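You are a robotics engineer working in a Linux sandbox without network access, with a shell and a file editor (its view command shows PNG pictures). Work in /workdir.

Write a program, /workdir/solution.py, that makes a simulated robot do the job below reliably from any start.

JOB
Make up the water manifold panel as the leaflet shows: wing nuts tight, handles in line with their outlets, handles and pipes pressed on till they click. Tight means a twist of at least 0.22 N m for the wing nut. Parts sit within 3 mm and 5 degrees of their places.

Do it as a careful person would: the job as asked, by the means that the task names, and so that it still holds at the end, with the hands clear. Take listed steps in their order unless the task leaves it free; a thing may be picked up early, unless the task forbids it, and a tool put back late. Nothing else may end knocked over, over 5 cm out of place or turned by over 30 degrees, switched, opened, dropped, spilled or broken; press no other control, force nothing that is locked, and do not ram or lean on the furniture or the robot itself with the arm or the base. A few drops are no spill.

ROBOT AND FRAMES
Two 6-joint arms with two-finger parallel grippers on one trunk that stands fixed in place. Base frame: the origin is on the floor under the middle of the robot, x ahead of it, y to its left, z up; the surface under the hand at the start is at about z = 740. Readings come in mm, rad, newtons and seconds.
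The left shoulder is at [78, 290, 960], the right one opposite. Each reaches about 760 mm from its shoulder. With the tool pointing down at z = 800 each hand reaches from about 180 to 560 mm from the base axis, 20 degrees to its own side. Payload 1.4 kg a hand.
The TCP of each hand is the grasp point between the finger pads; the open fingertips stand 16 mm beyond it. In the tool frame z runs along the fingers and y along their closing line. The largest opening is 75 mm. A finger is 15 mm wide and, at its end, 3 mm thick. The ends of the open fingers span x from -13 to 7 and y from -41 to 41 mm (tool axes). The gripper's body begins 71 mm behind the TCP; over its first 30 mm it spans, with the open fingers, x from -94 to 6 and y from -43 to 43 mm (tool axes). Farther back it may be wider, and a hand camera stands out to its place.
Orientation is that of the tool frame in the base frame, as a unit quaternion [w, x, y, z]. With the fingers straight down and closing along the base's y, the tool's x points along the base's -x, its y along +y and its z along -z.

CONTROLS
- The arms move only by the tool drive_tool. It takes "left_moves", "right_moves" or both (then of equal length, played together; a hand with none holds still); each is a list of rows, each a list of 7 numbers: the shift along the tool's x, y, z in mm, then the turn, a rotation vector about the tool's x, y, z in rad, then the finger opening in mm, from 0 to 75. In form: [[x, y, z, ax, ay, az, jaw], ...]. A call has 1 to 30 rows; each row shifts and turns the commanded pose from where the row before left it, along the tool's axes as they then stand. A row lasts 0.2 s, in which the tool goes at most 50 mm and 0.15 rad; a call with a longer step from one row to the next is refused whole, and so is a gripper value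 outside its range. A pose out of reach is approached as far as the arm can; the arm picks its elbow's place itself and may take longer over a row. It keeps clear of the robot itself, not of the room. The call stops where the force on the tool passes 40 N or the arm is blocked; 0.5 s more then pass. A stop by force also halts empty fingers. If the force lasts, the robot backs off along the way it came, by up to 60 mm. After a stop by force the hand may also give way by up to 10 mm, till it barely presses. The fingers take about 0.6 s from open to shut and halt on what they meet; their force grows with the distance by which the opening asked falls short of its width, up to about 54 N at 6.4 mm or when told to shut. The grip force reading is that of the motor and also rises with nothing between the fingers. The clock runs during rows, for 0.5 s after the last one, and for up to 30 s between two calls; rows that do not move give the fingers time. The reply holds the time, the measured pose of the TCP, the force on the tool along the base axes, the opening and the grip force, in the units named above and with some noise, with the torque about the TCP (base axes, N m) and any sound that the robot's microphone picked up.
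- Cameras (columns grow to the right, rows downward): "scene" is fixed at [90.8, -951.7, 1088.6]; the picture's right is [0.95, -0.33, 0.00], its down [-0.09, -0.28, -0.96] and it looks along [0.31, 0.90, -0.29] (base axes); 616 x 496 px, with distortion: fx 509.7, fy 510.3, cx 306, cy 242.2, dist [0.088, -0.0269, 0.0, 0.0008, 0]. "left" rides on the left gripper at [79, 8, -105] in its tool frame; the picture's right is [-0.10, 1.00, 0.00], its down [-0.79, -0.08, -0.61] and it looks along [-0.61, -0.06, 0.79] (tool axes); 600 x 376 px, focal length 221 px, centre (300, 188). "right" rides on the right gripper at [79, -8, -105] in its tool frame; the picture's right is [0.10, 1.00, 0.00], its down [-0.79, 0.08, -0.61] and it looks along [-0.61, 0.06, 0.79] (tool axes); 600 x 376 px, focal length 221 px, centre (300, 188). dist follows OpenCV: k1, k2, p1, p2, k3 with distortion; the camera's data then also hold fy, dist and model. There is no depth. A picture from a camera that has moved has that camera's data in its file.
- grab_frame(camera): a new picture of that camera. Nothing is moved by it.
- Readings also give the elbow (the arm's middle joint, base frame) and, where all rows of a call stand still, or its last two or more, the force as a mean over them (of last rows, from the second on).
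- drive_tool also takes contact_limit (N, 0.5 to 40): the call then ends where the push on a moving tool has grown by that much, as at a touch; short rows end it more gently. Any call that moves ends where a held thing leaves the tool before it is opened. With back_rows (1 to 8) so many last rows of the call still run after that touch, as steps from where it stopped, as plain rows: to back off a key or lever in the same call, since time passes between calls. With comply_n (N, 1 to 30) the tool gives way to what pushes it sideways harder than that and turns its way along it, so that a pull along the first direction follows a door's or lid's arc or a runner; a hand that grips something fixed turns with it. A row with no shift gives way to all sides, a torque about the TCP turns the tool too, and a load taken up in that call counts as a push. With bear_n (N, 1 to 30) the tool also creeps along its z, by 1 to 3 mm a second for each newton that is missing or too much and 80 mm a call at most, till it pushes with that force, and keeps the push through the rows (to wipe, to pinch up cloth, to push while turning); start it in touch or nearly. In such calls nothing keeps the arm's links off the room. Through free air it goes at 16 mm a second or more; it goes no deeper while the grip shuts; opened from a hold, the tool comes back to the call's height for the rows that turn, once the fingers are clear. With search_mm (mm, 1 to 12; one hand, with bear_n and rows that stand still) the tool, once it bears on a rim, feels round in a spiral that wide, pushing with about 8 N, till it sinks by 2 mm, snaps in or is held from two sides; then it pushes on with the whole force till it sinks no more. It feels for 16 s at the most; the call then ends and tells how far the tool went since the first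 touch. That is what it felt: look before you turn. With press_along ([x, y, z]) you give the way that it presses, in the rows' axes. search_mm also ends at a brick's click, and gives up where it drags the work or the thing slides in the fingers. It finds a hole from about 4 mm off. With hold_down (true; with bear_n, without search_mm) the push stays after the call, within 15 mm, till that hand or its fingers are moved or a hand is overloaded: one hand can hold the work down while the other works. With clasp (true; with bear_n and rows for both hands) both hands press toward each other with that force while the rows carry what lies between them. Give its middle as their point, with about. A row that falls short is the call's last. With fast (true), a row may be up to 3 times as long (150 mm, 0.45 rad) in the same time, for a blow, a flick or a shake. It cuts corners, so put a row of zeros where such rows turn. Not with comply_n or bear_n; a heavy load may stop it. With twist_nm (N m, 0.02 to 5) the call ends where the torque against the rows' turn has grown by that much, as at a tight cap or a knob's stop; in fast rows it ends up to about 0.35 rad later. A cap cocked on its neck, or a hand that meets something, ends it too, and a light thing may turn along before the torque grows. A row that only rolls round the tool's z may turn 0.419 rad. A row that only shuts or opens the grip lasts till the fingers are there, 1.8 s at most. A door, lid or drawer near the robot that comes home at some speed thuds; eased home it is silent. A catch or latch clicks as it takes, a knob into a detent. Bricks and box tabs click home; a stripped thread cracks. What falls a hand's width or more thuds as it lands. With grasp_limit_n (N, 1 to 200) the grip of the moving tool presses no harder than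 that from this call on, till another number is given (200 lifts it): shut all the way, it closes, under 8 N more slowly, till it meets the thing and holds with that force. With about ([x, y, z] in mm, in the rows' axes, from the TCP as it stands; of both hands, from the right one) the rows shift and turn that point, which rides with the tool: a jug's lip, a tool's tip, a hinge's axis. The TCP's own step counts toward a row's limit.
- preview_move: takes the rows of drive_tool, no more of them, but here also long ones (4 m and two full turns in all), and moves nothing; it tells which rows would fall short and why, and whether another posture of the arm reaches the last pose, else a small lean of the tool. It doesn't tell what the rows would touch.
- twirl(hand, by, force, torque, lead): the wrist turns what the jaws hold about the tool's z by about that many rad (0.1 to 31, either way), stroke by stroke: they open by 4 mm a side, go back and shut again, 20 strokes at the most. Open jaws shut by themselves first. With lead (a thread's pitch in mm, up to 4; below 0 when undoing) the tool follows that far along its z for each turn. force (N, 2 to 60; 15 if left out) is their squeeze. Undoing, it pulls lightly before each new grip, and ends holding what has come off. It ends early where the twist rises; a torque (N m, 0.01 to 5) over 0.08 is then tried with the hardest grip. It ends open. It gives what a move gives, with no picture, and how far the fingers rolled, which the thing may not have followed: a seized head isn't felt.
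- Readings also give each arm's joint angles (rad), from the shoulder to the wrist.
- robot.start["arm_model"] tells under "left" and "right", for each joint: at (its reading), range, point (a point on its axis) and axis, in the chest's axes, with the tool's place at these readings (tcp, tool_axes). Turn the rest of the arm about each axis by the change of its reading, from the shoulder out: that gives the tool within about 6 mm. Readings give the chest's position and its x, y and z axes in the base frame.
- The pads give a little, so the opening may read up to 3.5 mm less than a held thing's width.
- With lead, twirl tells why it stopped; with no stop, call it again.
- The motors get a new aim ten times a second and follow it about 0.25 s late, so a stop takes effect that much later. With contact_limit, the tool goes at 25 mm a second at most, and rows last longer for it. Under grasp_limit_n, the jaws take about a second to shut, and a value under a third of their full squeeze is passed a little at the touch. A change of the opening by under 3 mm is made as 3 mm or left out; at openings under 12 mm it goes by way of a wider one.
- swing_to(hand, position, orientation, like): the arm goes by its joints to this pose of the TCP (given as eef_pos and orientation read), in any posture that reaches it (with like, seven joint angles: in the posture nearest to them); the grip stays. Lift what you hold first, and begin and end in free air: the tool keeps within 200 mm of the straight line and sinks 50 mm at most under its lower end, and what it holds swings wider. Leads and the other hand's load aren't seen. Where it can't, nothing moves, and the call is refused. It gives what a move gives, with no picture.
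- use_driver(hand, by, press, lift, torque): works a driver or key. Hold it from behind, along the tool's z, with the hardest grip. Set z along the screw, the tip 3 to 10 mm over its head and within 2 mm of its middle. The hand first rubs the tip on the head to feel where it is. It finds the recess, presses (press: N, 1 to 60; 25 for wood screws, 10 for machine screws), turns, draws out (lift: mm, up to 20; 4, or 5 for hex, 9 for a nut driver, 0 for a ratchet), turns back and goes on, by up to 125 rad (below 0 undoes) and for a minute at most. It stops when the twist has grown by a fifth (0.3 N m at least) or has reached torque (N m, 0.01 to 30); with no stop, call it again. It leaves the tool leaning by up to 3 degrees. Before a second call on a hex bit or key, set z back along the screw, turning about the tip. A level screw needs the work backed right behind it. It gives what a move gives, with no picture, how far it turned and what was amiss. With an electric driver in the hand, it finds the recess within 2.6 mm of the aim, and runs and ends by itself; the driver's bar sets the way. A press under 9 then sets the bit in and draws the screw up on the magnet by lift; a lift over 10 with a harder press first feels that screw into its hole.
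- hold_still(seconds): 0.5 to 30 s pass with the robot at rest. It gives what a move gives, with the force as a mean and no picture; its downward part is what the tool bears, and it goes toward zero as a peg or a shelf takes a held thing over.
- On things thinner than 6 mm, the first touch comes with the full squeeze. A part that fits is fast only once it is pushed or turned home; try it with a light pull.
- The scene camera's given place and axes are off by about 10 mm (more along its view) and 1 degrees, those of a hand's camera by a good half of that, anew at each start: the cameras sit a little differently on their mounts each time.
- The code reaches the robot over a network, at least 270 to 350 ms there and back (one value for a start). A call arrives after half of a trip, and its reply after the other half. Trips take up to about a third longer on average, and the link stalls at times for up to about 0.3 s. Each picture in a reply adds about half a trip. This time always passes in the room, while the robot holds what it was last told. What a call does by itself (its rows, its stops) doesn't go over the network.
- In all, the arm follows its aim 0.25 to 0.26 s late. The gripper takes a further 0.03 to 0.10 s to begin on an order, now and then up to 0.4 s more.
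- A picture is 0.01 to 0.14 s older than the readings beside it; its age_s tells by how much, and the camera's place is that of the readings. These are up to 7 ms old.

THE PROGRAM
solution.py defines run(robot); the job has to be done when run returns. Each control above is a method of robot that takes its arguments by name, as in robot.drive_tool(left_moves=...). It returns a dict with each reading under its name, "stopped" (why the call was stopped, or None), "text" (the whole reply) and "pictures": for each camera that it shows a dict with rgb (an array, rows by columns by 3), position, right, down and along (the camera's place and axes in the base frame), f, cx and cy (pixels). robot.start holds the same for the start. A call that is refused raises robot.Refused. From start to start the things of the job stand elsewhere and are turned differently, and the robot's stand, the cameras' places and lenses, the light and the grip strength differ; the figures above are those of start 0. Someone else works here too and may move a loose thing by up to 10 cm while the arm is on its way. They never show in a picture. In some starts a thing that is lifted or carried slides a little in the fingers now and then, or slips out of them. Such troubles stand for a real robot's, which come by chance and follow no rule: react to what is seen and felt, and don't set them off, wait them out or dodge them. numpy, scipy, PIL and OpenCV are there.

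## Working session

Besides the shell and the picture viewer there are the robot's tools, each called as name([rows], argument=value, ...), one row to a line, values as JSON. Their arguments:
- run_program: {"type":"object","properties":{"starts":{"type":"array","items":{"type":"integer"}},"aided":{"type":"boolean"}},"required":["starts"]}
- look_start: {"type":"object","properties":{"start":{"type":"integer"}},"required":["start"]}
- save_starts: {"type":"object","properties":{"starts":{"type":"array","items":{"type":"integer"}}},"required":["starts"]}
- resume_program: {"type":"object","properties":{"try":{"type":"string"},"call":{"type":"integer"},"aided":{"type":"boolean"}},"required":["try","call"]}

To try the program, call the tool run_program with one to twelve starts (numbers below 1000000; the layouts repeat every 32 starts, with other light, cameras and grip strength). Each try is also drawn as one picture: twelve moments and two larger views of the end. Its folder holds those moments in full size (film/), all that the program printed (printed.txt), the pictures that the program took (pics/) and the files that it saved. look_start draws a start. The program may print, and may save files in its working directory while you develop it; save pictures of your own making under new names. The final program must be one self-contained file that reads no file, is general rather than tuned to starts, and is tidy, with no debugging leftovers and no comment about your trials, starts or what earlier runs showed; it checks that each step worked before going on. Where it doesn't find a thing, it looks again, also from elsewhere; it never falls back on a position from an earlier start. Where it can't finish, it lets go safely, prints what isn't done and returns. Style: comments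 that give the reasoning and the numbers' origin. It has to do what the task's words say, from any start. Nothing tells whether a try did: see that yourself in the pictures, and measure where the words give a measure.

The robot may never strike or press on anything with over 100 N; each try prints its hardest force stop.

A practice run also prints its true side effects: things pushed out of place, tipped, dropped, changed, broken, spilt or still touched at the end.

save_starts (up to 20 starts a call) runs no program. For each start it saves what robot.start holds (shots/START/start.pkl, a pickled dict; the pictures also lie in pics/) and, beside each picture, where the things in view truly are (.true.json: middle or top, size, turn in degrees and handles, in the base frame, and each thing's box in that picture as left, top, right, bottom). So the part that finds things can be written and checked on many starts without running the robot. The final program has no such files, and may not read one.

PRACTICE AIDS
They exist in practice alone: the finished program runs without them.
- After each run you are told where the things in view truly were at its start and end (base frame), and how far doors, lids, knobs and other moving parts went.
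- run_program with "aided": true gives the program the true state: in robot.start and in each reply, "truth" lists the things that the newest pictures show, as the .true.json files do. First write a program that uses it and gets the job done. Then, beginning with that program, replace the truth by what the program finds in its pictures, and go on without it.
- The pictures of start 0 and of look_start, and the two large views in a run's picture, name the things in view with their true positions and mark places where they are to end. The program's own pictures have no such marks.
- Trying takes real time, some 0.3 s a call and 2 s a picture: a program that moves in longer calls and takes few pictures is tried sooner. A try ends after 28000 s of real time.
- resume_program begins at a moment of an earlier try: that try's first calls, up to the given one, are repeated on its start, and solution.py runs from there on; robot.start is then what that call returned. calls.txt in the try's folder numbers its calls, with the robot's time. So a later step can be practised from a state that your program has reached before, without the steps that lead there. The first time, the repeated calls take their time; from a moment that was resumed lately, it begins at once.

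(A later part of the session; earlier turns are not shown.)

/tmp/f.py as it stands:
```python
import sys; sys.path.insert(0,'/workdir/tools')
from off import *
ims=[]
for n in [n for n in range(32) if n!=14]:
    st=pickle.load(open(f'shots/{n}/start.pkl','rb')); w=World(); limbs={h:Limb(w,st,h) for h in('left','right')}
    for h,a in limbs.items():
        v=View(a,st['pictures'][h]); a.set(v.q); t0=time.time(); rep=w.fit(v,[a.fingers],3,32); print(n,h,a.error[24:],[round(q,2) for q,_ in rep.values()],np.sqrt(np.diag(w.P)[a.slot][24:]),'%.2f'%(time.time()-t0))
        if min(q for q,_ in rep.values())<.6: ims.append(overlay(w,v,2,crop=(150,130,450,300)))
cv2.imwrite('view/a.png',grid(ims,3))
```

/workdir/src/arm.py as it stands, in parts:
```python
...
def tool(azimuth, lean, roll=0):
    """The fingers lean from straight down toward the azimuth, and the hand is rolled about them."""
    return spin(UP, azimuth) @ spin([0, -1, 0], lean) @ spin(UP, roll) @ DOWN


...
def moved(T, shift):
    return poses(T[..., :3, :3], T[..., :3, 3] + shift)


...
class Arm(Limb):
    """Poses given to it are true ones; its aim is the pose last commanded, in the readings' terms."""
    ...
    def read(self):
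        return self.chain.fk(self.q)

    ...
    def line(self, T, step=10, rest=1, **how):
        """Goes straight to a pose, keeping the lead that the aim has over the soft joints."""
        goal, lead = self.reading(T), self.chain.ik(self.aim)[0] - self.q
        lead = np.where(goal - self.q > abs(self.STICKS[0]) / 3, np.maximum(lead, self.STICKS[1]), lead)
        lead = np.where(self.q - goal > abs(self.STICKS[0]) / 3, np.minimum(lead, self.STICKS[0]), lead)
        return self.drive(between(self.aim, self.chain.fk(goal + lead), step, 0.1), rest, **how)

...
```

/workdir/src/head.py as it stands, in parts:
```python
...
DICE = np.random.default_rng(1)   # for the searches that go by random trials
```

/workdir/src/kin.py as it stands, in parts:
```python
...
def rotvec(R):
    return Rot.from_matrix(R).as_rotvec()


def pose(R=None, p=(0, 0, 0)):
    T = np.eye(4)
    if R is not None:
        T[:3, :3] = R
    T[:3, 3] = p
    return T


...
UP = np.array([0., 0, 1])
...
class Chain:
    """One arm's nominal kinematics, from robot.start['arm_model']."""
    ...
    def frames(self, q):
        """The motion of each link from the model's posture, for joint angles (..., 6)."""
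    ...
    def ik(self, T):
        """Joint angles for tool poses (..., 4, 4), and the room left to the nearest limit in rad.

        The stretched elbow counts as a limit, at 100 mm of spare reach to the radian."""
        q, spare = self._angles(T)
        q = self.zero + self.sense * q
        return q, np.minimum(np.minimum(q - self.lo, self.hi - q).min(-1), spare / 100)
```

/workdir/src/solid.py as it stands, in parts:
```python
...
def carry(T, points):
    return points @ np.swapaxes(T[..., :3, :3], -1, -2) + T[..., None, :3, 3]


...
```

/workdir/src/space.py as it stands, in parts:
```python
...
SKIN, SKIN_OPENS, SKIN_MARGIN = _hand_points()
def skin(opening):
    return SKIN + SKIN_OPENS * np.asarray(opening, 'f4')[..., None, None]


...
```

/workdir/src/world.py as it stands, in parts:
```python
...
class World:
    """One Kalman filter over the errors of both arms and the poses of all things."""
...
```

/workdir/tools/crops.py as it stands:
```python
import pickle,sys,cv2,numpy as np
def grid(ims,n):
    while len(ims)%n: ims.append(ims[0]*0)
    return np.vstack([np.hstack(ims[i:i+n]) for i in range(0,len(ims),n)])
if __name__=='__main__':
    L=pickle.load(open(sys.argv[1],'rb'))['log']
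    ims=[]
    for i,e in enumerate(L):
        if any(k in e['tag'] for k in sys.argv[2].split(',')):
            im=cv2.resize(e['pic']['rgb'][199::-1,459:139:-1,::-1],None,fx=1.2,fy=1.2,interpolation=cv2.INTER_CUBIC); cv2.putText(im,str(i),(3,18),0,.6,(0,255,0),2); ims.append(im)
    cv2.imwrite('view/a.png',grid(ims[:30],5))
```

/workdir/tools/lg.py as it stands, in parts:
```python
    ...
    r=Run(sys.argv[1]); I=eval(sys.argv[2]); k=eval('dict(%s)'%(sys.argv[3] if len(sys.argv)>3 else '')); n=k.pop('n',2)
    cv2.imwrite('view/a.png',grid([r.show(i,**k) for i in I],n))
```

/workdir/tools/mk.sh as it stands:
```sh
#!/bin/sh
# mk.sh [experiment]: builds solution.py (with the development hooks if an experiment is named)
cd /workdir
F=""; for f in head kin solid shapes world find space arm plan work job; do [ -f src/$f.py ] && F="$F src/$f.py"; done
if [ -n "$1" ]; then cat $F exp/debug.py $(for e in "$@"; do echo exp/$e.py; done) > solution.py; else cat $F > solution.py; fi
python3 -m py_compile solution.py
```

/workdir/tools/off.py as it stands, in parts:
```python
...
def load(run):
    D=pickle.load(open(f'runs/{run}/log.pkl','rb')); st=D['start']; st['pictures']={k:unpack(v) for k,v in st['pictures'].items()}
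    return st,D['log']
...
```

run_program(starts=[0], aided=true)

```text
start 0: the program ran to its end; ended at 9 s after 24 calls; force stops 0; side effects: none; picture: runs/010_start0/film.png
truly, at the start (base frame, mm): manifold panel middle [440.0, -133.0, 796.0], turned -90.0 degrees; hot manifold middle [482.0, -356.0, 779.0], turned -180.0 degrees; clamp bar middle [379.0, -464.0, 760.0], turned 0.0 degrees; cold manifold middle [480.0, 89.0, 779.0], turned 0.0 degrees; clamp bar middle [377.0, 196.0, 760.0], turned 0.0 degrees; wing nut middle [326.0, -352.0, 761.0], turned 35.0 degrees; red valve handle middle [288.0, -493.0, 763.0], turned -154.0 degrees; red pipe stub middle [566.0, -478.0, 799.0], turned -90.0 degrees; red valve handle middle [236.0, -397.0, 749.0], turned 44.0 degrees; red pipe stub middle [506.0, -478.0, 799.0], turned -90.0 degrees; red valve handle middle [331.0, -436.0, 763.0], turned 102.0 degrees; red pipe stub middle [446.0, -478.0, 799.0], turned -90.0 degrees; wing nut middle [328.0, 210.0, 761.0], turned 30.0 degrees; blue valve handle middle [265.0, -8.0, 748.0], turned 0.0 degrees; blue pipe stub middle [564.0, 212.0, 799.0], turned -90.0 degrees; blue valve handle middle [264.0, 206.0, 748.0], turned 44.0 degrees
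truly, at the end (base frame, mm): manifold panel middle [440.0, -133.0, 796.0], turned -90.0 degrees; hot manifold middle [482.0, -356.0, 779.0], turned -180.0 degrees; clamp bar middle [379.0, -464.0, 760.0], turned 0.0 degrees; cold manifold middle [480.0, 89.0, 779.0], turned 0.0 degrees; clamp bar middle [377.0, 196.0, 760.0], turned 0.0 degrees; wing nut middle [326.0, -352.0, 761.0], turned 35.0 degrees; red valve handle middle [288.0, -493.0, 763.0], turned -154.0 degrees; red pipe stub middle [566.0, -478.0, 799.0], turned -90.0 degrees; red valve handle middle [236.0, -397.0, 749.0], turned 44.0 degrees; red pipe stub middle [506.0, -478.0, 799.0], turned -90.0 degrees; red valve handle middle [331.0, -436.0, 763.0], turned 102.0 degrees; red pipe stub middle [446.0, -478.0, 799.0], turned -90.0 degrees; wing nut middle [328.0, 210.0, 761.0], turned 30.0 degrees; blue valve handle middle [265.0, -8.0, 748.0], turned 0.0 degrees; blue pipe stub middle [564.0, 212.0, 799.0], turned -90.0 degrees; blue valve handle middle [264.0, 206.0, 748.0], turned 44.0 degrees
calls 24 secs 8
```

```bash
cd /workdir && cut -c1-520 runs/010_start0/trace.txt | head -24
```

```text
[1 0s] -150 0 0 0 my ik ok to None {'stopped': None, 'text': "right hand would fall short: row 29, 30 (row 29: the arm would meet the robot's body; short by 4.0 mm and 0.0 rad; no clear posture reaches the last pose from here; it does with the tool turned by [0.0, 0.262, 0.0] rad about the base axes)", 'right hand would fall short': "row 29, 30 (row 29: the arm would meet the robot's body; short by 4.0 mm and 0.0 rad; no clear posture reaches the last pose from here; it does with the tool turned by [0.0, 0.262, 0.0
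[2 1s] -150 0 0 90 my ik ok to None {'stopped': None, 'text': "right hand would fall short: row 20, 21, 22, 23, 24, 25, 26, 27, 28, 29, 30 (row 20: the arm would meet the robot's body; short by 5.0 mm and 0.0 rad; no clear posture reaches the last pose from here)", 'right hand would fall short': "row 20, 21, 22, 23, 24, 25, 26, 27, 28, 29, 30 (row 20: the arm would meet the robot's body; short by 5.0 mm and 0.0 rad; no clear posture reaches the last pose from here)", 'truth': [{'name': 'manifold panel', 'centre': [
[3 1s] -150 0 0 -90 my ik ok to 258 {'stopped': None, 'text': 'right hand would fall short: row 16, 17, 18, 19, 20, 21, 22, 23, 24, 25, 26, 27, 28, 29, 30 (row 16: joint 6 at its end (1 is at the shoulder); short by 8.0 mm and 0.0 rad; no clear posture reaches the last pose from here)', 'right hand would fall short': 'row 16, 17, 18, 19, 20, 21, 22, 23, 24, 25, 26, 27, 28, 29, 30 (row 16: joint 6 at its end (1 is at the shoulder); short by 8.0 mm and 0.0 rad; no clear posture reaches the last pose from here)', 'tru
[4 1s] -150 0 0 45 my ik ok to None {'stopped': None, 'text': "right hand would fall short: row 23, 24, 25, 26, 27, 28, 29, 30 (row 23: the arm would meet the robot's body; short by 8.0 mm and 0.0 rad; no clear posture reaches the last pose from here)", 'right hand would fall short': "row 23, 24, 25, 26, 27, 28, 29, 30 (row 23: the arm would meet the robot's body; short by 8.0 mm and 0.0 rad; no clear posture reaches the last pose from here)", 'truth': [{'name': 'manifold panel', 'centre': [440.0, -133.0, 796.0], '
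[5 2s] -150 0 0 -45 my ik ok to None {'stopped': None, 'text': "right hand would fall short: row 23, 24, 25, 26, 27, 28, 29, 30 (row 23: the arm would meet the robot's body; short by 6.0 mm and 0.0 rad; no clear posture reaches the last pose from here)", 'right hand would fall short': "row 23, 24, 25, 26, 27, 28, 29, 30 (row 23: the arm would meet the robot's body; short by 6.0 mm and 0.0 rad; no clear posture reaches the last pose from here)", 'truth': [{'name': 'manifold panel', 'centre': [440.0, -133.0, 796.0], 
[6 2s]     preview_move 30 {} None F None M None o None  ['every row is in reach']
[6 2s] -150 180 15 180 my ik ok to None {'stopped': None, 'text': 'every row is in reach', 'every row is in reach': '', 'truth': [{'name': 'manifold panel', 'centre': [440.0, -133.0, 796.0], 'size': [270.0, 260.0, 84.0], 'yaw': -90.0, 'tilt': 0, 'foot_top_z': [754.0, 838.0]}, {'name': 'hot manifold', 'centre': [482.0, -356.0, 779.0], 'size': [232.0, 110.0, 51.0], 'yaw': -180.0, 'tilt': 0, 'foot_top_z': [754.0, 805.0]}, {'name': 'clamp bar', 'centre': [379.0, -464.0, 760.0], 'size': [16.0, 104.0, 12.0], 'yaw': 0.0, 
[7 2s] -150 180 30 180 my ik ok to None {'stopped': None, 'text': 'right hand would fall short: row 1 (row 1: joint 4 at its end (1 is at the shoulder); short by 24.0 mm and 0.035 rad; another posture of the arm reaches the last pose)', 'right hand would fall short': 'row 1 (row 1: joint 4 at its end (1 is at the shoulder); short by 24.0 mm and 0.035 rad; another posture of the arm reaches the last pose)', 'truth': [{'name': 'manifold panel', 'centre': [440.0, -133.0, 796.0], 'size': [270.0, 260.0, 84.0], 'yaw': -9
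[8 2s] -150 180 15 90 my ik ok to 204 {'stopped': None, 'text': "right hand would fall short: row 23, 24, 25, 26, 27, 28, 29, 30 (row 23: the arm would meet the robot's body; short by 7.0 mm and 0.0 rad; no clear posture reaches the last pose from here)", 'right hand would fall short': "row 23, 24, 25, 26, 27, 28, 29, 30 (row 23: the arm would meet the robot's body; short by 7.0 mm and 0.0 rad; no clear posture reaches the last pose from here)", 'truth': [{'name': 'manifold panel', 'centre': [440.0, -133.0, 796.0],
[9 3s] -150 180 15 270 my ik ok to None {'stopped': None, 'text': "right hand would fall short: row 23, 24, 25, 26, 27, 28, 29, 30 (row 23: the arm would meet the robot's body; short by 8.0 mm and 0.0 rad; no clear posture reaches the last pose from here)", 'right hand would fall short': "row 23, 24, 25, 26, 27, 28, 29, 30 (row 23: the arm would meet the robot's body; short by 8.0 mm and 0.0 rad; no clear posture reaches the last pose from here)", 'truth': [{'name': 'manifold panel', 'centre': [440.0, -133.0, 796.0
[10 3s] -150 180 30 90 my ik ok to None {'stopped': None, 'text': "right hand would fall short: row 25, 26, 27, 28, 29, 30 (row 25: the arm would meet the robot's body; short by 6.0 mm and 0.0 rad; no clear posture reaches the last pose from here)", 'right hand would fall short': "row 25, 26, 27, 28, 29, 30 (row 25: the arm would meet the robot's body; short by 6.0 mm and 0.0 rad; no clear posture reaches the last pose from here)", 'truth': [{'name': 'manifold panel', 'centre': [440.0, -133.0, 796.0], 'size': [270.
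[11 3s] -150 180 30 270 my ik ok to None {'stopped': None, 'text': 'right hand would fall short: row 1, 25, 26, 27, 28, 29, 30 (row 1: joint 4 at its end (1 is at the shoulder); short by 21.0 mm and 0.105 rad; no clear posture reaches the last pose from here)', 'right hand would fall short': 'row 1, 25, 26, 27, 28, 29, 30 (row 1: joint 4 at its end (1 is at the shoulder); short by 21.0 mm and 0.105 rad; no clear posture reaches the last pose from here)', 'truth': [{'name': 'manifold panel', 'centre': [440.0, -133.0
[12 4s] -150 0 15 0 my ik ok to None {'stopped': None, 'text': "right hand would fall short: row 9, 10, 11, 12, 13, 14, 15, 16, 17, 18, 19, 20, 21, 22, 23, 24, 25, 26, 27, 28, 29, 30 (row 9: the arm would meet the robot's body; short by 6.0 mm and 0.0 rad; no clear posture reaches the last pose from here; it does with the tool turned by [0.0, 0.524, 0.0] rad about the base axes)", 'right hand would fall short': "row 9, 10, 11, 12, 13, 14, 15, 16, 17, 18, 19, 20, 21, 22, 23, 24, 25, 26, 27, 28, 29, 30 (row 9: the ar
[13 4s] -400 0 0 0 my ik ok to None {'stopped': None, 'text': "right hand would fall short: row 28, 29, 30 (row 28: the arm would meet the robot's body; short by 4.0 mm and 0.0 rad; no clear posture reaches the last pose from here; it does with the tool turned by [0.0, 0.262, 0.0] rad about the base axes)", 'right hand would fall short': "row 28, 29, 30 (row 28: the arm would meet the robot's body; short by 4.0 mm and 0.0 rad; no clear posture reaches the last pose from here; it does with the tool turned by [0.0, 0
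[14 4s] -400 0 0 90 my ik ok to 162 {'stopped': None, 'text': "right hand would fall short: row 20, 21, 22, 23, 24, 25, 26, 27, 28, 29, 30 (row 20: the arm would meet the robot's body; short by 5.0 mm and 0.0 rad; no clear posture reaches the last pose from here)", 'right hand would fall short': "row 20, 21, 22, 23, 24, 25, 26, 27, 28, 29, 30 (row 20: the arm would meet the robot's body; short by 5.0 mm and 0.0 rad; no clear posture reaches the last pose from here)", 'truth': [{'name': 'manifold panel', 'centre': [
[15 5s] -400 0 0 -90 my ik ok to None {'stopped': None, 'text': "right hand would fall short: row 20, 21, 22, 23, 24, 25, 26, 27, 28, 29, 30 (row 20: the arm would meet the robot's body; short by 5.0 mm and 0.0 rad; no clear posture reaches the last pose from here)", 'right hand would fall short': "row 20, 21, 22, 23, 24, 25, 26, 27, 28, 29, 30 (row 20: the arm would meet the robot's body; short by 5.0 mm and 0.0 rad; no clear posture reaches the last pose from here)", 'truth': [{'name': 'manifold panel', 'centre':
[16 5s] -400 0 0 45 my ik ok to None {'stopped': None, 'text': "right hand would fall short: row 23, 24, 25, 26, 27, 28, 29, 30 (row 23: the arm would meet the robot's body; short by 8.0 mm and 0.0 rad; no clear posture reaches the last pose from here)", 'right hand would fall short': "row 23, 24, 25, 26, 27, 28, 29, 30 (row 23: the arm would meet the robot's body; short by 8.0 mm and 0.0 rad; no clear posture reaches the last pose from here)", 'truth': [{'name': 'manifold panel', 'centre': [440.0, -133.0, 796.0], 
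[17 6s] -400 0 0 -45 my ik ok to None {'stopped': None, 'text': "right hand would fall short: row 24, 25, 26, 27, 28, 29, 30 (row 24: the arm would meet the robot's body; short by 6.0 mm and 0.0 rad; no clear posture reaches the last pose from here; it does with the tool turned by [0.367, 0.367, 0.0] rad about the base axes)", 'right hand would fall short': "row 24, 25, 26, 27, 28, 29, 30 (row 24: the arm would meet the robot's body; short by 6.0 mm and 0.0 rad; no clear posture reaches the last pose from here; it 
[18 6s]     preview_move 30 {} None F None M None o None  ['every row is in reach']
[18 6s] -400 180 15 180 my ik ok to None {'stopped': None, 'text': 'every row is in reach', 'every row is in reach': '', 'truth': [{'name': 'manifold panel', 'centre': [440.0, -133.0, 796.0], 'size': [270.0, 260.0, 84.0], 'yaw': -90.0, 'tilt': 0, 'foot_top_z': [754.0, 838.0]}, {'name': 'hot manifold', 'centre': [482.0, -356.0, 779.0], 'size': [232.0, 110.0, 51.0], 'yaw': -180.0, 'tilt': 0, 'foot_top_z': [754.0, 805.0]}, {'name': 'clamp bar', 'centre': [379.0, -464.0, 760.0], 'size': [16.0, 104.0, 12.0], 'yaw': 0.0,
[19 6s] -400 180 30 180 my ik ok to None {'stopped': None, 'text': 'right hand would fall short: row 1 (row 1: joint 4 at its end (1 is at the shoulder); short by 8.0 mm and 0.035 rad; another posture of the arm reaches the last pose)', 'right hand would fall short': 'row 1 (row 1: joint 4 at its end (1 is at the shoulder); short by 8.0 mm and 0.035 rad; another posture of the arm reaches the last pose)', 'truth': [{'name': 'manifold panel', 'centre': [440.0, -133.0, 796.0], 'size': [270.0, 260.0, 84.0], 'yaw': -90
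[20 7s] -400 180 15 90 my ik ok to None {'stopped': None, 'text': "right hand would fall short: row 23, 24, 25, 26, 27, 28, 29, 30 (row 23: the arm would meet the robot's body; short by 8.0 mm and 0.0 rad; no clear posture reaches the last pose from here)", 'right hand would fall short': "row 23, 24, 25, 26, 27, 28, 29, 30 (row 23: the arm would meet the robot's body; short by 8.0 mm and 0.0 rad; no clear posture reaches the last pose from here)", 'truth': [{'name': 'manifold panel', 'centre': [440.0, -133.0, 796.0
[21 7s] -400 180 15 270 my ik ok to None {'stopped': None, 'text': "right hand would fall short: row 23, 24, 25, 26, 27, 28, 29, 30 (row 23: the arm would meet the robot's body; short by 8.0 mm and 0.0 rad; no clear posture reaches the last pose from here)", 'right hand would fall short': "row 23, 24, 25, 26, 27, 28, 29, 30 (row 23: the arm would meet the robot's body; short by 8.0 mm and 0.0 rad; no clear posture reaches the last pose from here)", 'truth': [{'name': 'manifold panel', 'centre': [440.0, -133.0, 796.
[22 7s] -400 180 30 90 my ik ok to None {'stopped': None, 'text': 'right hand would fall short: row 1, 25, 26, 27, 28, 29, 30 (row 1: joint 4 at its end (1 is at the shoulder); short by 4.0 mm and 0.052 rad; no clear posture reaches the last pose from here)', 'right hand would fall short': 'row 1, 25, 26, 27, 28, 29, 30 (row 1: joint 4 at its end (1 is at the shoulder); short by 4.0 mm and 0.052 rad; no clear posture reaches the last pose from here)', 'truth': [{'name': 'manifold panel', 'centre': [440.0, -133.0, 7
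```

```bash
cd /workdir && cat > exp/e3.py <<'EOF'
def experiment(robot):
    import re
    robot = robot.r
    w = World(); L, R = [Arm(w, robot, h) for h in ('left', 'right')]; L.other, R.other = R, L
    def rows(Ts, cur):
        out = []
        for T in Ts:
            s = inv(cur) @ T; cur = T; out.append([float(x) for x in (*s[:3, 3], *rotvec(s[:3, :3]), jaw)])
        return out
    res = []
    while len(res) < 330:
        az, lean, roll, y, z, jaw = DICE.uniform([-np.pi, 0, -np.pi, -620, 750, 20], [np.pi, 0.9, np.pi, -20, 830, 55])
        Rm = tool(az, lean, roll); xs = np.arange(440, 155, -10)
        Ts = np.array([pose(Rm, [x, y, z]) for x in xs]); ok = R.chain.ik(Ts)[1] > 0.03
        if ok.sum() < 8 or not ok[-9:].any(): continue
        i = np.argmax(ok); j = i + (np.argmin(ok[i:]) if not ok[i:].all() else len(ok) - i); Ts = Ts[i:j]
        out = robot.preview_move(right_moves=rows([moved(Ts[0], 60 * UP)] + list(Ts), R.aim))
        res.append((Ts, jaw, out['text']))
    pickle.dump(res, open('/workdir/view/preview.pkl', 'wb'))
EOF
tools/mk.sh e3
```

```text
(no output)
```

run_program(starts=[0])

```text
start 0: the program ran to its end; ended at 122 s after 330 calls; force stops 0; side effects: none; picture: runs/011_start0/film.png
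truly, at the start (base frame, mm): manifold panel middle [440.0, -133.0, 796.0], turned -90.0 degrees; hot manifold middle [482.0, -356.0, 779.0], turned -180.0 degrees; clamp bar middle [379.0, -464.0, 760.0], turned 0.0 degrees; cold manifold middle [480.0, 89.0, 779.0], turned 0.0 degrees; clamp bar middle [377.0, 196.0, 760.0], turned 0.0 degrees; wing nut middle [326.0, -352.0, 761.0], turned 35.0 degrees; red valve handle middle [288.0, -493.0, 763.0], turned -154.0 degrees; red pipe stub middle [566.0, -478.0, 799.0], turned -90.0 degrees; red valve handle middle [236.0, -397.0, 749.0], turned 44.0 degrees; red pipe stub middle [506.0, -478.0, 799.0], turned -90.0 degrees; red valve handle middle [331.0, -436.0, 763.0], turned 102.0 degrees; red pipe stub middle [446.0, -478.0, 799.0], turned -90.0 degrees; wing nut middle [328.0, 210.0, 761.0], turned 30.0 degrees; blue valve handle middle [265.0, -8.0, 748.0], turned 0.0 degrees; blue pipe stub middle [564.0, 212.0, 799.0], turned -90.0 degrees; blue valve handle middle [264.0, 206.0, 748.0], turned 44.0 degrees
truly, at the end (base frame, mm): manifold panel middle [440.0, -133.0, 796.0], turned -90.0 degrees; hot manifold middle [482.0, -356.0, 779.0], turned -180.0 degrees; clamp bar middle [379.0, -464.0, 760.0], turned 0.0 degrees; cold manifold middle [480.0, 89.0, 779.0], turned 0.0 degrees; clamp bar middle [377.0, 196.0, 760.0], turned 0.0 degrees; wing nut middle [326.0, -352.0, 761.0], turned 35.0 degrees; red valve handle middle [288.0, -493.0, 763.0], turned -154.0 degrees; red pipe stub middle [566.0, -478.0, 799.0], turned -90.0 degrees; red valve handle middle [236.0, -397.0, 749.0], turned 44.0 degrees; red pipe stub middle [506.0, -478.0, 799.0], turned -90.0 degrees; red valve handle middle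 [331.0, -436.0, 763.0], turned 102.0 degrees; red pipe stub middle [446.0, -478.0, 799.0], turned -90.0 degrees; wing nut middle [328.0, 210.0, 761.0], turned 30.0 degrees; blue valve handle middle [265.0, -8.0, 748.0], turned 0.0 degrees; blue pipe stub middle [564.0, 212.0, 799.0], turned -90.0 degrees; blue valve handle middle [264.0, 206.0, 748.0], turned 44.0 degrees
calls 0 secs 103
```

```bash
cd /workdir && cat > /tmp/pv.py <<'EOF'
exec(open('/workdir/tools/lg.py').read().split("if __name__")[0])
import re
from scipy.optimize import least_squares
st=pickle.load(open('shots/0/start.pkl','rb')); ch=Chain(st,'right'); res=pickle.load(open('view/preview.pkl','rb'))
B=[];F=[];other={}
for Ts,jaw,txt in res:
    if 'every row' in txt: F.append(Ts[-1]); continue
    m=re.search(r'short: row ([\d, ]+) \(row (\d+): ([^;]*); short by ([\d.]+) mm',txt); rows=[int(x) for x in m[1].split(',')]
    if "robot's body" in m[3] and rows[0]>2 and rows[-1]==len(Ts)+1: B.append((moved(Ts[rows[0]-2],[float(m[4]),0,0]),jaw))
    else: other[m[3][:25],rows[0]<=2]=other.get((m[3][:25],rows[0]<=2),0)+1
print(len(B),len(F),other); jaws=np.array([j for _,j in B]); B=np.array([T for T,_ in B]); F=np.array(F)
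def pts(T):
    q=ch.ik(T)[0]; Fr=ch.frames(q); el=carry(Fr[2],ch.point[2][None])[:,0]; j4=carry(Fr[2],ch.point[3][None])[:,0]; wr=carry(T,ch.wrist[None])[:,0]; return el,j4,wr
print(ch.wrist)
def seg(a,b,n=12): return a[:,None]+(b-a)[:,None]*np.linspace(0,1,n)[None,:,None]
def dist(p,xe,z0,z1):
    d=np.stack([p[...,0]-xe,np.maximum(p[...,2]-z1,z0-p[...,2]),abs(p[...,1])-490],-1); return (np.linalg.norm(d.clip(0),axis=-1)+d.max(-1).clip(None,0)).min(1)
def parts(T,x):
    el,j4,wr=pts(T); pl=x[:3]; h=carry(T,np.array([[x[7],0,x[8]]]))[:,0]; tip=carry(T,np.array([[x[9],0,x[10]]]))[:,0]
    return np.array([dist(seg(el,j4,30),*pl)-x[3],dist(seg(j4,wr),*pl)-x[4],dist(seg(wr,h),*pl)-x[5],dist(seg(h,tip),*pl)-x[6]])
x0=np.array([170,850,893,45,45,55,30,-44,-80,0,0.])
f=lambda x: np.r_[parts(B,x).min(0),parts(F,x).min(0).clip(None,0),(x-x0)*.03]
r=least_squares(f,x0,loss='soft_l1',f_scale=2); p=parts(B,r.x); print(r.x.round(1),np.percentile(p.min(0),[0,5,25,50,75,95,100]),np.bincount(p.argmin(0)),np.sort(parts(F,r.x).min(0))[:5])
pickle.dump((B,F,jaws),open('/tmp/bf.pkl','wb'))
for k in range(4):
    s=p.argmin(0)==k
    if s.sum(): print(k,s.sum(),np.percentile(p.min(0)[s],[0,10,50,90,100]))
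EOF
OMP_NUM_THREADS=1 python3 /tmp/pv.py
```

```text
190 48 {('joint 4 at its end (1 is ', True): 84, ('the arm would meet the ot', True): 2, ('the arm would meet the ro', True): 4, ('the arm would meet the ot', False): 1, ('joint 6 at its end (1 is ', True): 1}
[ -43.97    0.01 -166.26]
[ 283.2 1057.6  784.1   45.   138.8  137.5  137.9  -31.5 -139.5  -34.2  -90.6] [-1.9  -1.04 -0.43  0.05  0.39  1.02 16.69] [ 0 43 49 98] [-0.95 -0.4  -0.34 -0.22 -0.17]
1 43 [-1.9  -1.56 -0.17  1.29 16.69]
2 49 [-0.74 -0.48  0.01  0.34 13.85]
3 98 [-1.09 -0.9   0.11  0.79  1.03]
```

```bash
cd /workdir && cat >> /tmp/pv.py <<'EOF'
print('---')
for xe in (150,170):
  for zz in ((850,893),(800,893),(870,880)):
    x0=np.array([xe,*zz,45,45,55,30,-44,-80,0,0.]); lo=np.array([100,700,860,0,0,0,0,-80,-166,-60,-80]); hi=np.array([200,875,960,120,120,120,120,0,0,20,20])
    f=lambda x: np.r_[parts(B,x).min(0),parts(F,x).min(0).clip(None,0),(x-x0)*.01]
    r=least_squares(f,x0,loss='soft_l1',f_scale=1,bounds=(lo,hi)); p=parts(B,r.x); print(round(r.cost),r.x.round(1),np.percentile(p.min(0),[0,5,25,50,75,95,100]),np.bincount(p.argmin(0)),np.sort(parts(F,r.x).min(0))[:2])
EOF
OMP_NUM_THREADS=1 python3 /tmp/pv.py | sed -n '/---/,$p'
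```

```text
---
2128 [200.  821.5 861.2  45.   67.3  33.8  16.9 -37.1 -73.  -27.8 -10.2] [-42.97 -22.59  -7.72   0.61   6.98  34.49  55.24] [  0  37 127  26] [-33.31 -31.44]
2314 [200.  830.6 861.7  45.   42.5  36.9  19.1 -35.6 -82.7 -25.1  13.6] [-37.52 -22.49  -6.97   0.77   7.43  43.7   64.96] [  0   2 156  32] [-36.03 -32.86]
2132 [200.  782.8 860.6  45.   66.5  32.3   5.6 -35.3 -63.9 -41.1 -12.4] [-41.55 -23.61  -6.83   0.52   7.96  35.74  56.52] [  0  37 151   2] [-34.13 -32.49]
2313 [200.  827.8 861.6  45.   42.2  36.8  18.5 -35.5 -82.1 -24.5  18.7] [-37.17 -22.33  -6.74   0.79   7.35  43.62  65.23] [  0   2 156  32] [-35.65 -32.54]
2124 [200.  749.2 862.5  45.   64.8  32.    4.4 -35.  -65.6 -42.   19.8] [-41.76 -23.5   -6.98   0.59   7.9   36.07  56.75] [  0  37 150   3] [-34.06 -32.41]
2006 [200.  874.9 860.   45.   72.4  35.7  25.6 -38.5 -76.5 -24.6 -52.3] [-46.79 -19.65  -8.7    0.49   7.18  30.32  51.15] [  0  52 103  35] [-24.15 -24.14]
```

```bash
cd /workdir && cat > /tmp/pv2.py <<'EOF'
exec(open('/workdir/tools/lg.py').read().split("if __name__")[0])
from scipy.optimize import least_squares
st=pickle.load(open('shots/0/start.pkl','rb')); ch=Chain(st,'right'); B,F,jaws=pickle.load(open('/tmp/bf.pkl','rb'))
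def seg(a,b,n=12): return a[:,None]+(b-a)[:,None]*np.linspace(0,1,n)[None,:,None]
def dist(p,xe,z0,z1):
    d=np.stack([p[...,0]-xe,np.maximum(p[...,2]-z1,z0-p[...,2]),abs(p[...,1])-490],-1); return (np.linalg.norm(d.clip(0),axis=-1)+d.max(-1).clip(None,0)).min(1)
def parts(T,x):
    P=lambda *p: carry(T,np.array([p]))[:,0]; pl=x[:3]
    return np.array([dist(seg(P(x[3],0,x[4]),P(x[5],0,x[6])),*pl)-x[7],dist(seg(P(x[8],0,x[9]),P(x[10],0,x[11])),*pl)-x[12],dist(seg(P(x[13],0,x[14]),P(x[15],0,x[16])),*pl)-x[17]])
best=None
for zz in ((800,850),(820,860),(700,840),(780,830)):
    x0=np.array([170,*zz, -44,-166,-44,-90,45, 0,-116,92,-116,15, -44,-80,0,0,15.])
    f=lambda x: np.r_[parts(B,x).min(0),parts(F,x).min(0).clip(None,0),(x-x0)*.02]
    r=least_squares(f,x0,loss='soft_l1',f_scale=1); p=parts(B,r.x); print(round(r.cost),r.x.round(),np.percentile(p.min(0),[0,5,25,50,75,95,100]),np.bincount(p.argmin(0)),np.sort(parts(F,r.x).min(0))[:2])
im=np.zeros((700,900,3),'u1')
for T in B:
    for p in carry(T,np.vstack([SKIN])):
        if abs(p[1])<480: cv2.circle(im,(int((p[0]-50)*3),int((960-p[2])*3)),1,(255,255,255),-1)
for x in range(50,350,50): cv2.line(im,((x-50)*3,0),((x-50)*3,700),(0,0,255)); cv2.putText(im,str(x),((x-50)*3,690),0,.5,(0,255,255))
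for z in range(750,960,50): cv2.line(im,(0,(960-z)*3),(900,(960-z)*3),(0,0,255)); cv2.putText(im,str(z),(0,(960-z)*3),0,.5,(0,255,255))
cv2.imwrite('view/a.png',im)
EOF
OMP_NUM_THREADS=1 python3 /tmp/pv2.py
```

```text
560 [ 347. 1381.  432.  -44. -166.  -44.  -90.   45.    0. -116.   92. -116.   15.  110. -178. -268.    3.  479.] [-3.85 -3.63 -1.83  0.12  2.83 13.54 36.19] [  0   0 190] [-3.76 -3.22]
70 [ 308.  876.  807.  -79. -185.  -25.  -51.   36.  -72. -169.   65.  -79.   36.  -78.  -83.   15.   -1.   36.] [-1.48 -1.22 -0.65 -0.03  0.66  2.05  3.9 ] [ 44  29 117] [-0.89 -0.87]
1016 [ 241.  700.  870.  -41. -174.  -39.  -58.   -5.    2. -110.   55.  -97.  -25.  -38.  -78.  -33.  -24.  -20.] [-20.87 -13.97  -4.44   0.22   4.33  10.49  31.67] [129  26  35] [-19.34 -19.11]
85 [ 264.  896.  796.  -55. -140.  -51.  -62.   52.   39. -143.   61.  -78.   51.  -26. -127.  -22.  -18.   52.] [-1.93 -1.46 -0.65  0.01  0.74  1.89  6.97] [ 36  35 119] [-0.68 -0.61]
```

View /workdir/view/a.png

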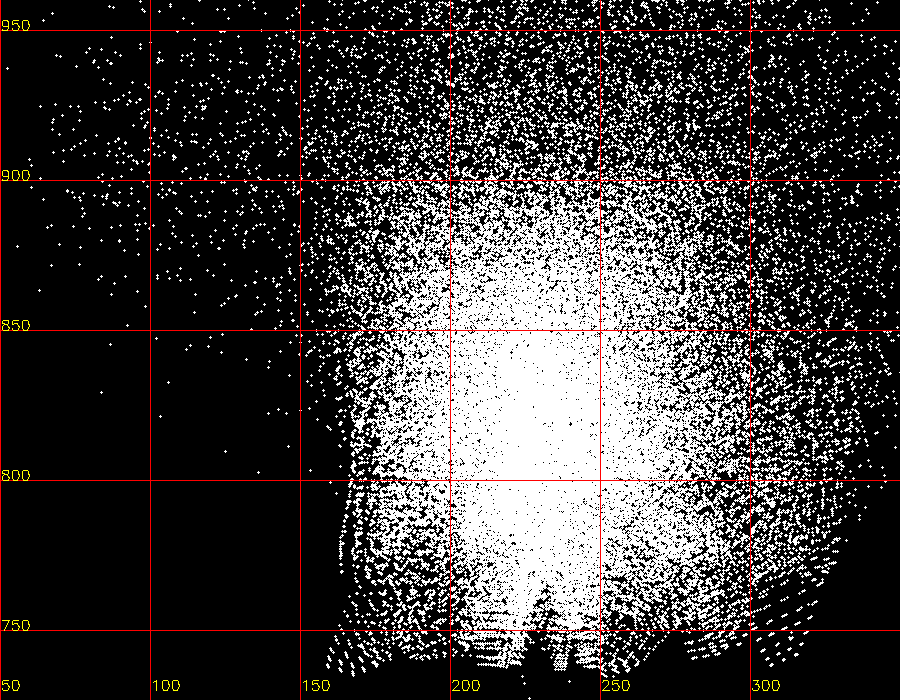

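```bash
cd /workdir && cat > /tmp/pv2.py <<'EOF'
exec(open('/workdir/tools/lg.py').read().split("if __name__")[0])
B,F,jaws=pickle.load(open('/tmp/bf.pkl','rb'))
im=np.zeros((600,750,3),'u1'); cam=SKIN[:,0]>10; mot=(SKIN[:,2]<-130)&~cam
for T,j in zip(B,jaws):
    P=carry(T,skin(j)); P=P[abs(P[:,1])<2000]
    if abs(T[1,3])>430: continue
    for p,c in [(p,(255,255,255)) for p in P[~cam&~mot]]+[(p,(255,150,0)) for p in P[mot]]+[(carry(T,np.array([[92,0,-116.]]))[0],(0,255,0))]:
        cv2.circle(im,(int((p[0]-50)*2.5),int((980-p[2])*2.5)),3 if c[0]==0 else 0,c,-1)
for x in range(50,350,50): cv2.line(im,(int((x-50)*2.5),0),(int((x-50)*2.5),700),(0,0,255)); cv2.putText(im,str(x),(int((x-50)*2.5),590),0,.5,(0,255,255))
for z in range(750,980,50): cv2.line(im,(0,int((980-z)*2.5)),(900,int((980-z)*2.5)),(0,0,255)); cv2.putText(im,str(z),(0,int((980-z)*2.5)),0,.5,(0,255,255))
cv2.imwrite('view/a.png',im)
for top in (840,850,860,870,893):
  m=np.array([ (lambda P:P[(P[:,2]<top)&(abs(P[:,1])<490),0].min(initial=999))(carry(T,skin(j))[~cam]) for T,j in zip(B,jaws) if abs(T[1,3])<430]); print(top,np.percentile(m,[0,5,25,50,75,90,95,100]))
EOF
OMP_NUM_THREADS=1 python3 /tmp/pv2.py
```

```text
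840 [153.2  166.22 172.25 181.71 191.08 219.92 239.14 290.84]
850 [143.45 163.55 170.94 178.6  185.46 210.95 235.3  277.81]
860 [143.45 163.1  169.96 175.71 182.42 208.6  234.1  273.86]
870 [127.02 162.09 168.9  173.12 179.92 208.09 234.1  262.37]
893 [114.19 155.54 166.49 171.21 177.9  208.09 233.82 259.05]
```

View /workdir/view/a.png

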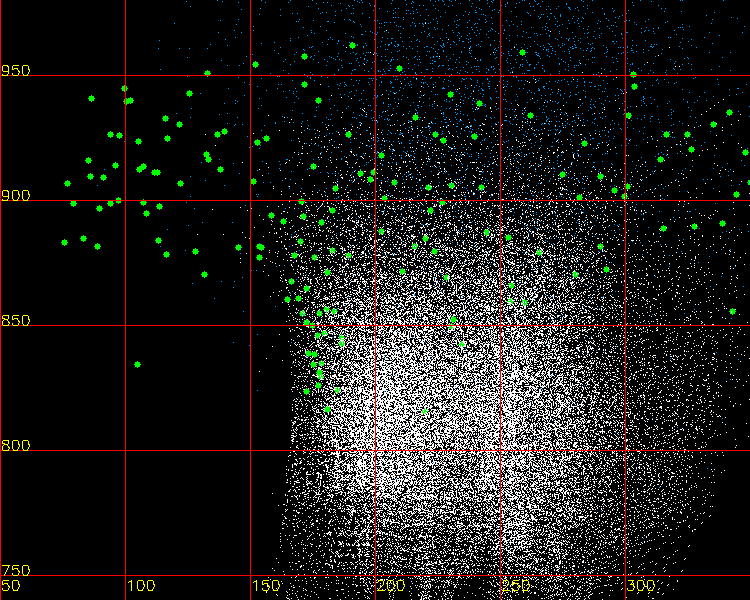

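```bash
cd /workdir && cat > /tmp/pv3.py <<'EOF'
exec(open('/workdir/tools/lg.py').read().split("if __name__")[0])
B,F,jaws=pickle.load(open('/tmp/bf.pkl','rb')); s=abs(B[:,1,3])<430
def d(P,xe,zt):
    e=np.stack([P[...,0]-xe,P[...,2]-zt],-1); return np.linalg.norm(e.clip(0),axis=-1)+e.max(-1).clip(None,0)
for name,o in (('rows',jaws[s]),('75',jaws[s]*0+75),('0',jaws[s]*0)):
  for xe,zt in ((160,860),(160,850),(155,860)):
    g=d(carry(B[s],skin(o)),xe,zt)+12*(SKIN[:,0]>10); print(name,xe,zt,np.percentile(g.min(1),[0,5,25,50,75,90,95,100]))
EOF
OMP_NUM_THREADS=1 python3 /tmp/pv3.py
```

```text
rows 160 860 [-30.61   2.16   8.35  12.36  16.44  20.95  22.95  27.98]
rows 160 850 [-20.85   3.     9.25  13.77  18.65  22.49  25.35  36.76]
rows 155 860 [-27.     5.45  12.93  17.    20.99  25.85  27.86  32.98]
75 160 860 [-30.61  -4.08   0.1    2.64   5.26  11.16  15.51  26.76]
75 160 850 [-20.85  -4.06   0.95   5.04   7.97  13.3   16.27  36.76]
75 155 860 [-27.     0.92   4.99   7.26   9.78  15.34  20.02  26.76]
0 160 860 [-30.61   2.46  10.56  17.23  23.2   27.98  29.89  34.44]
0 160 850 [-20.85   3.67  11.88  19.9   25.46  31.16  36.28  42.46]
0 155 860 [-27.     7.31  14.79  21.69  28.1   32.93  34.47  37.9 ]
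```

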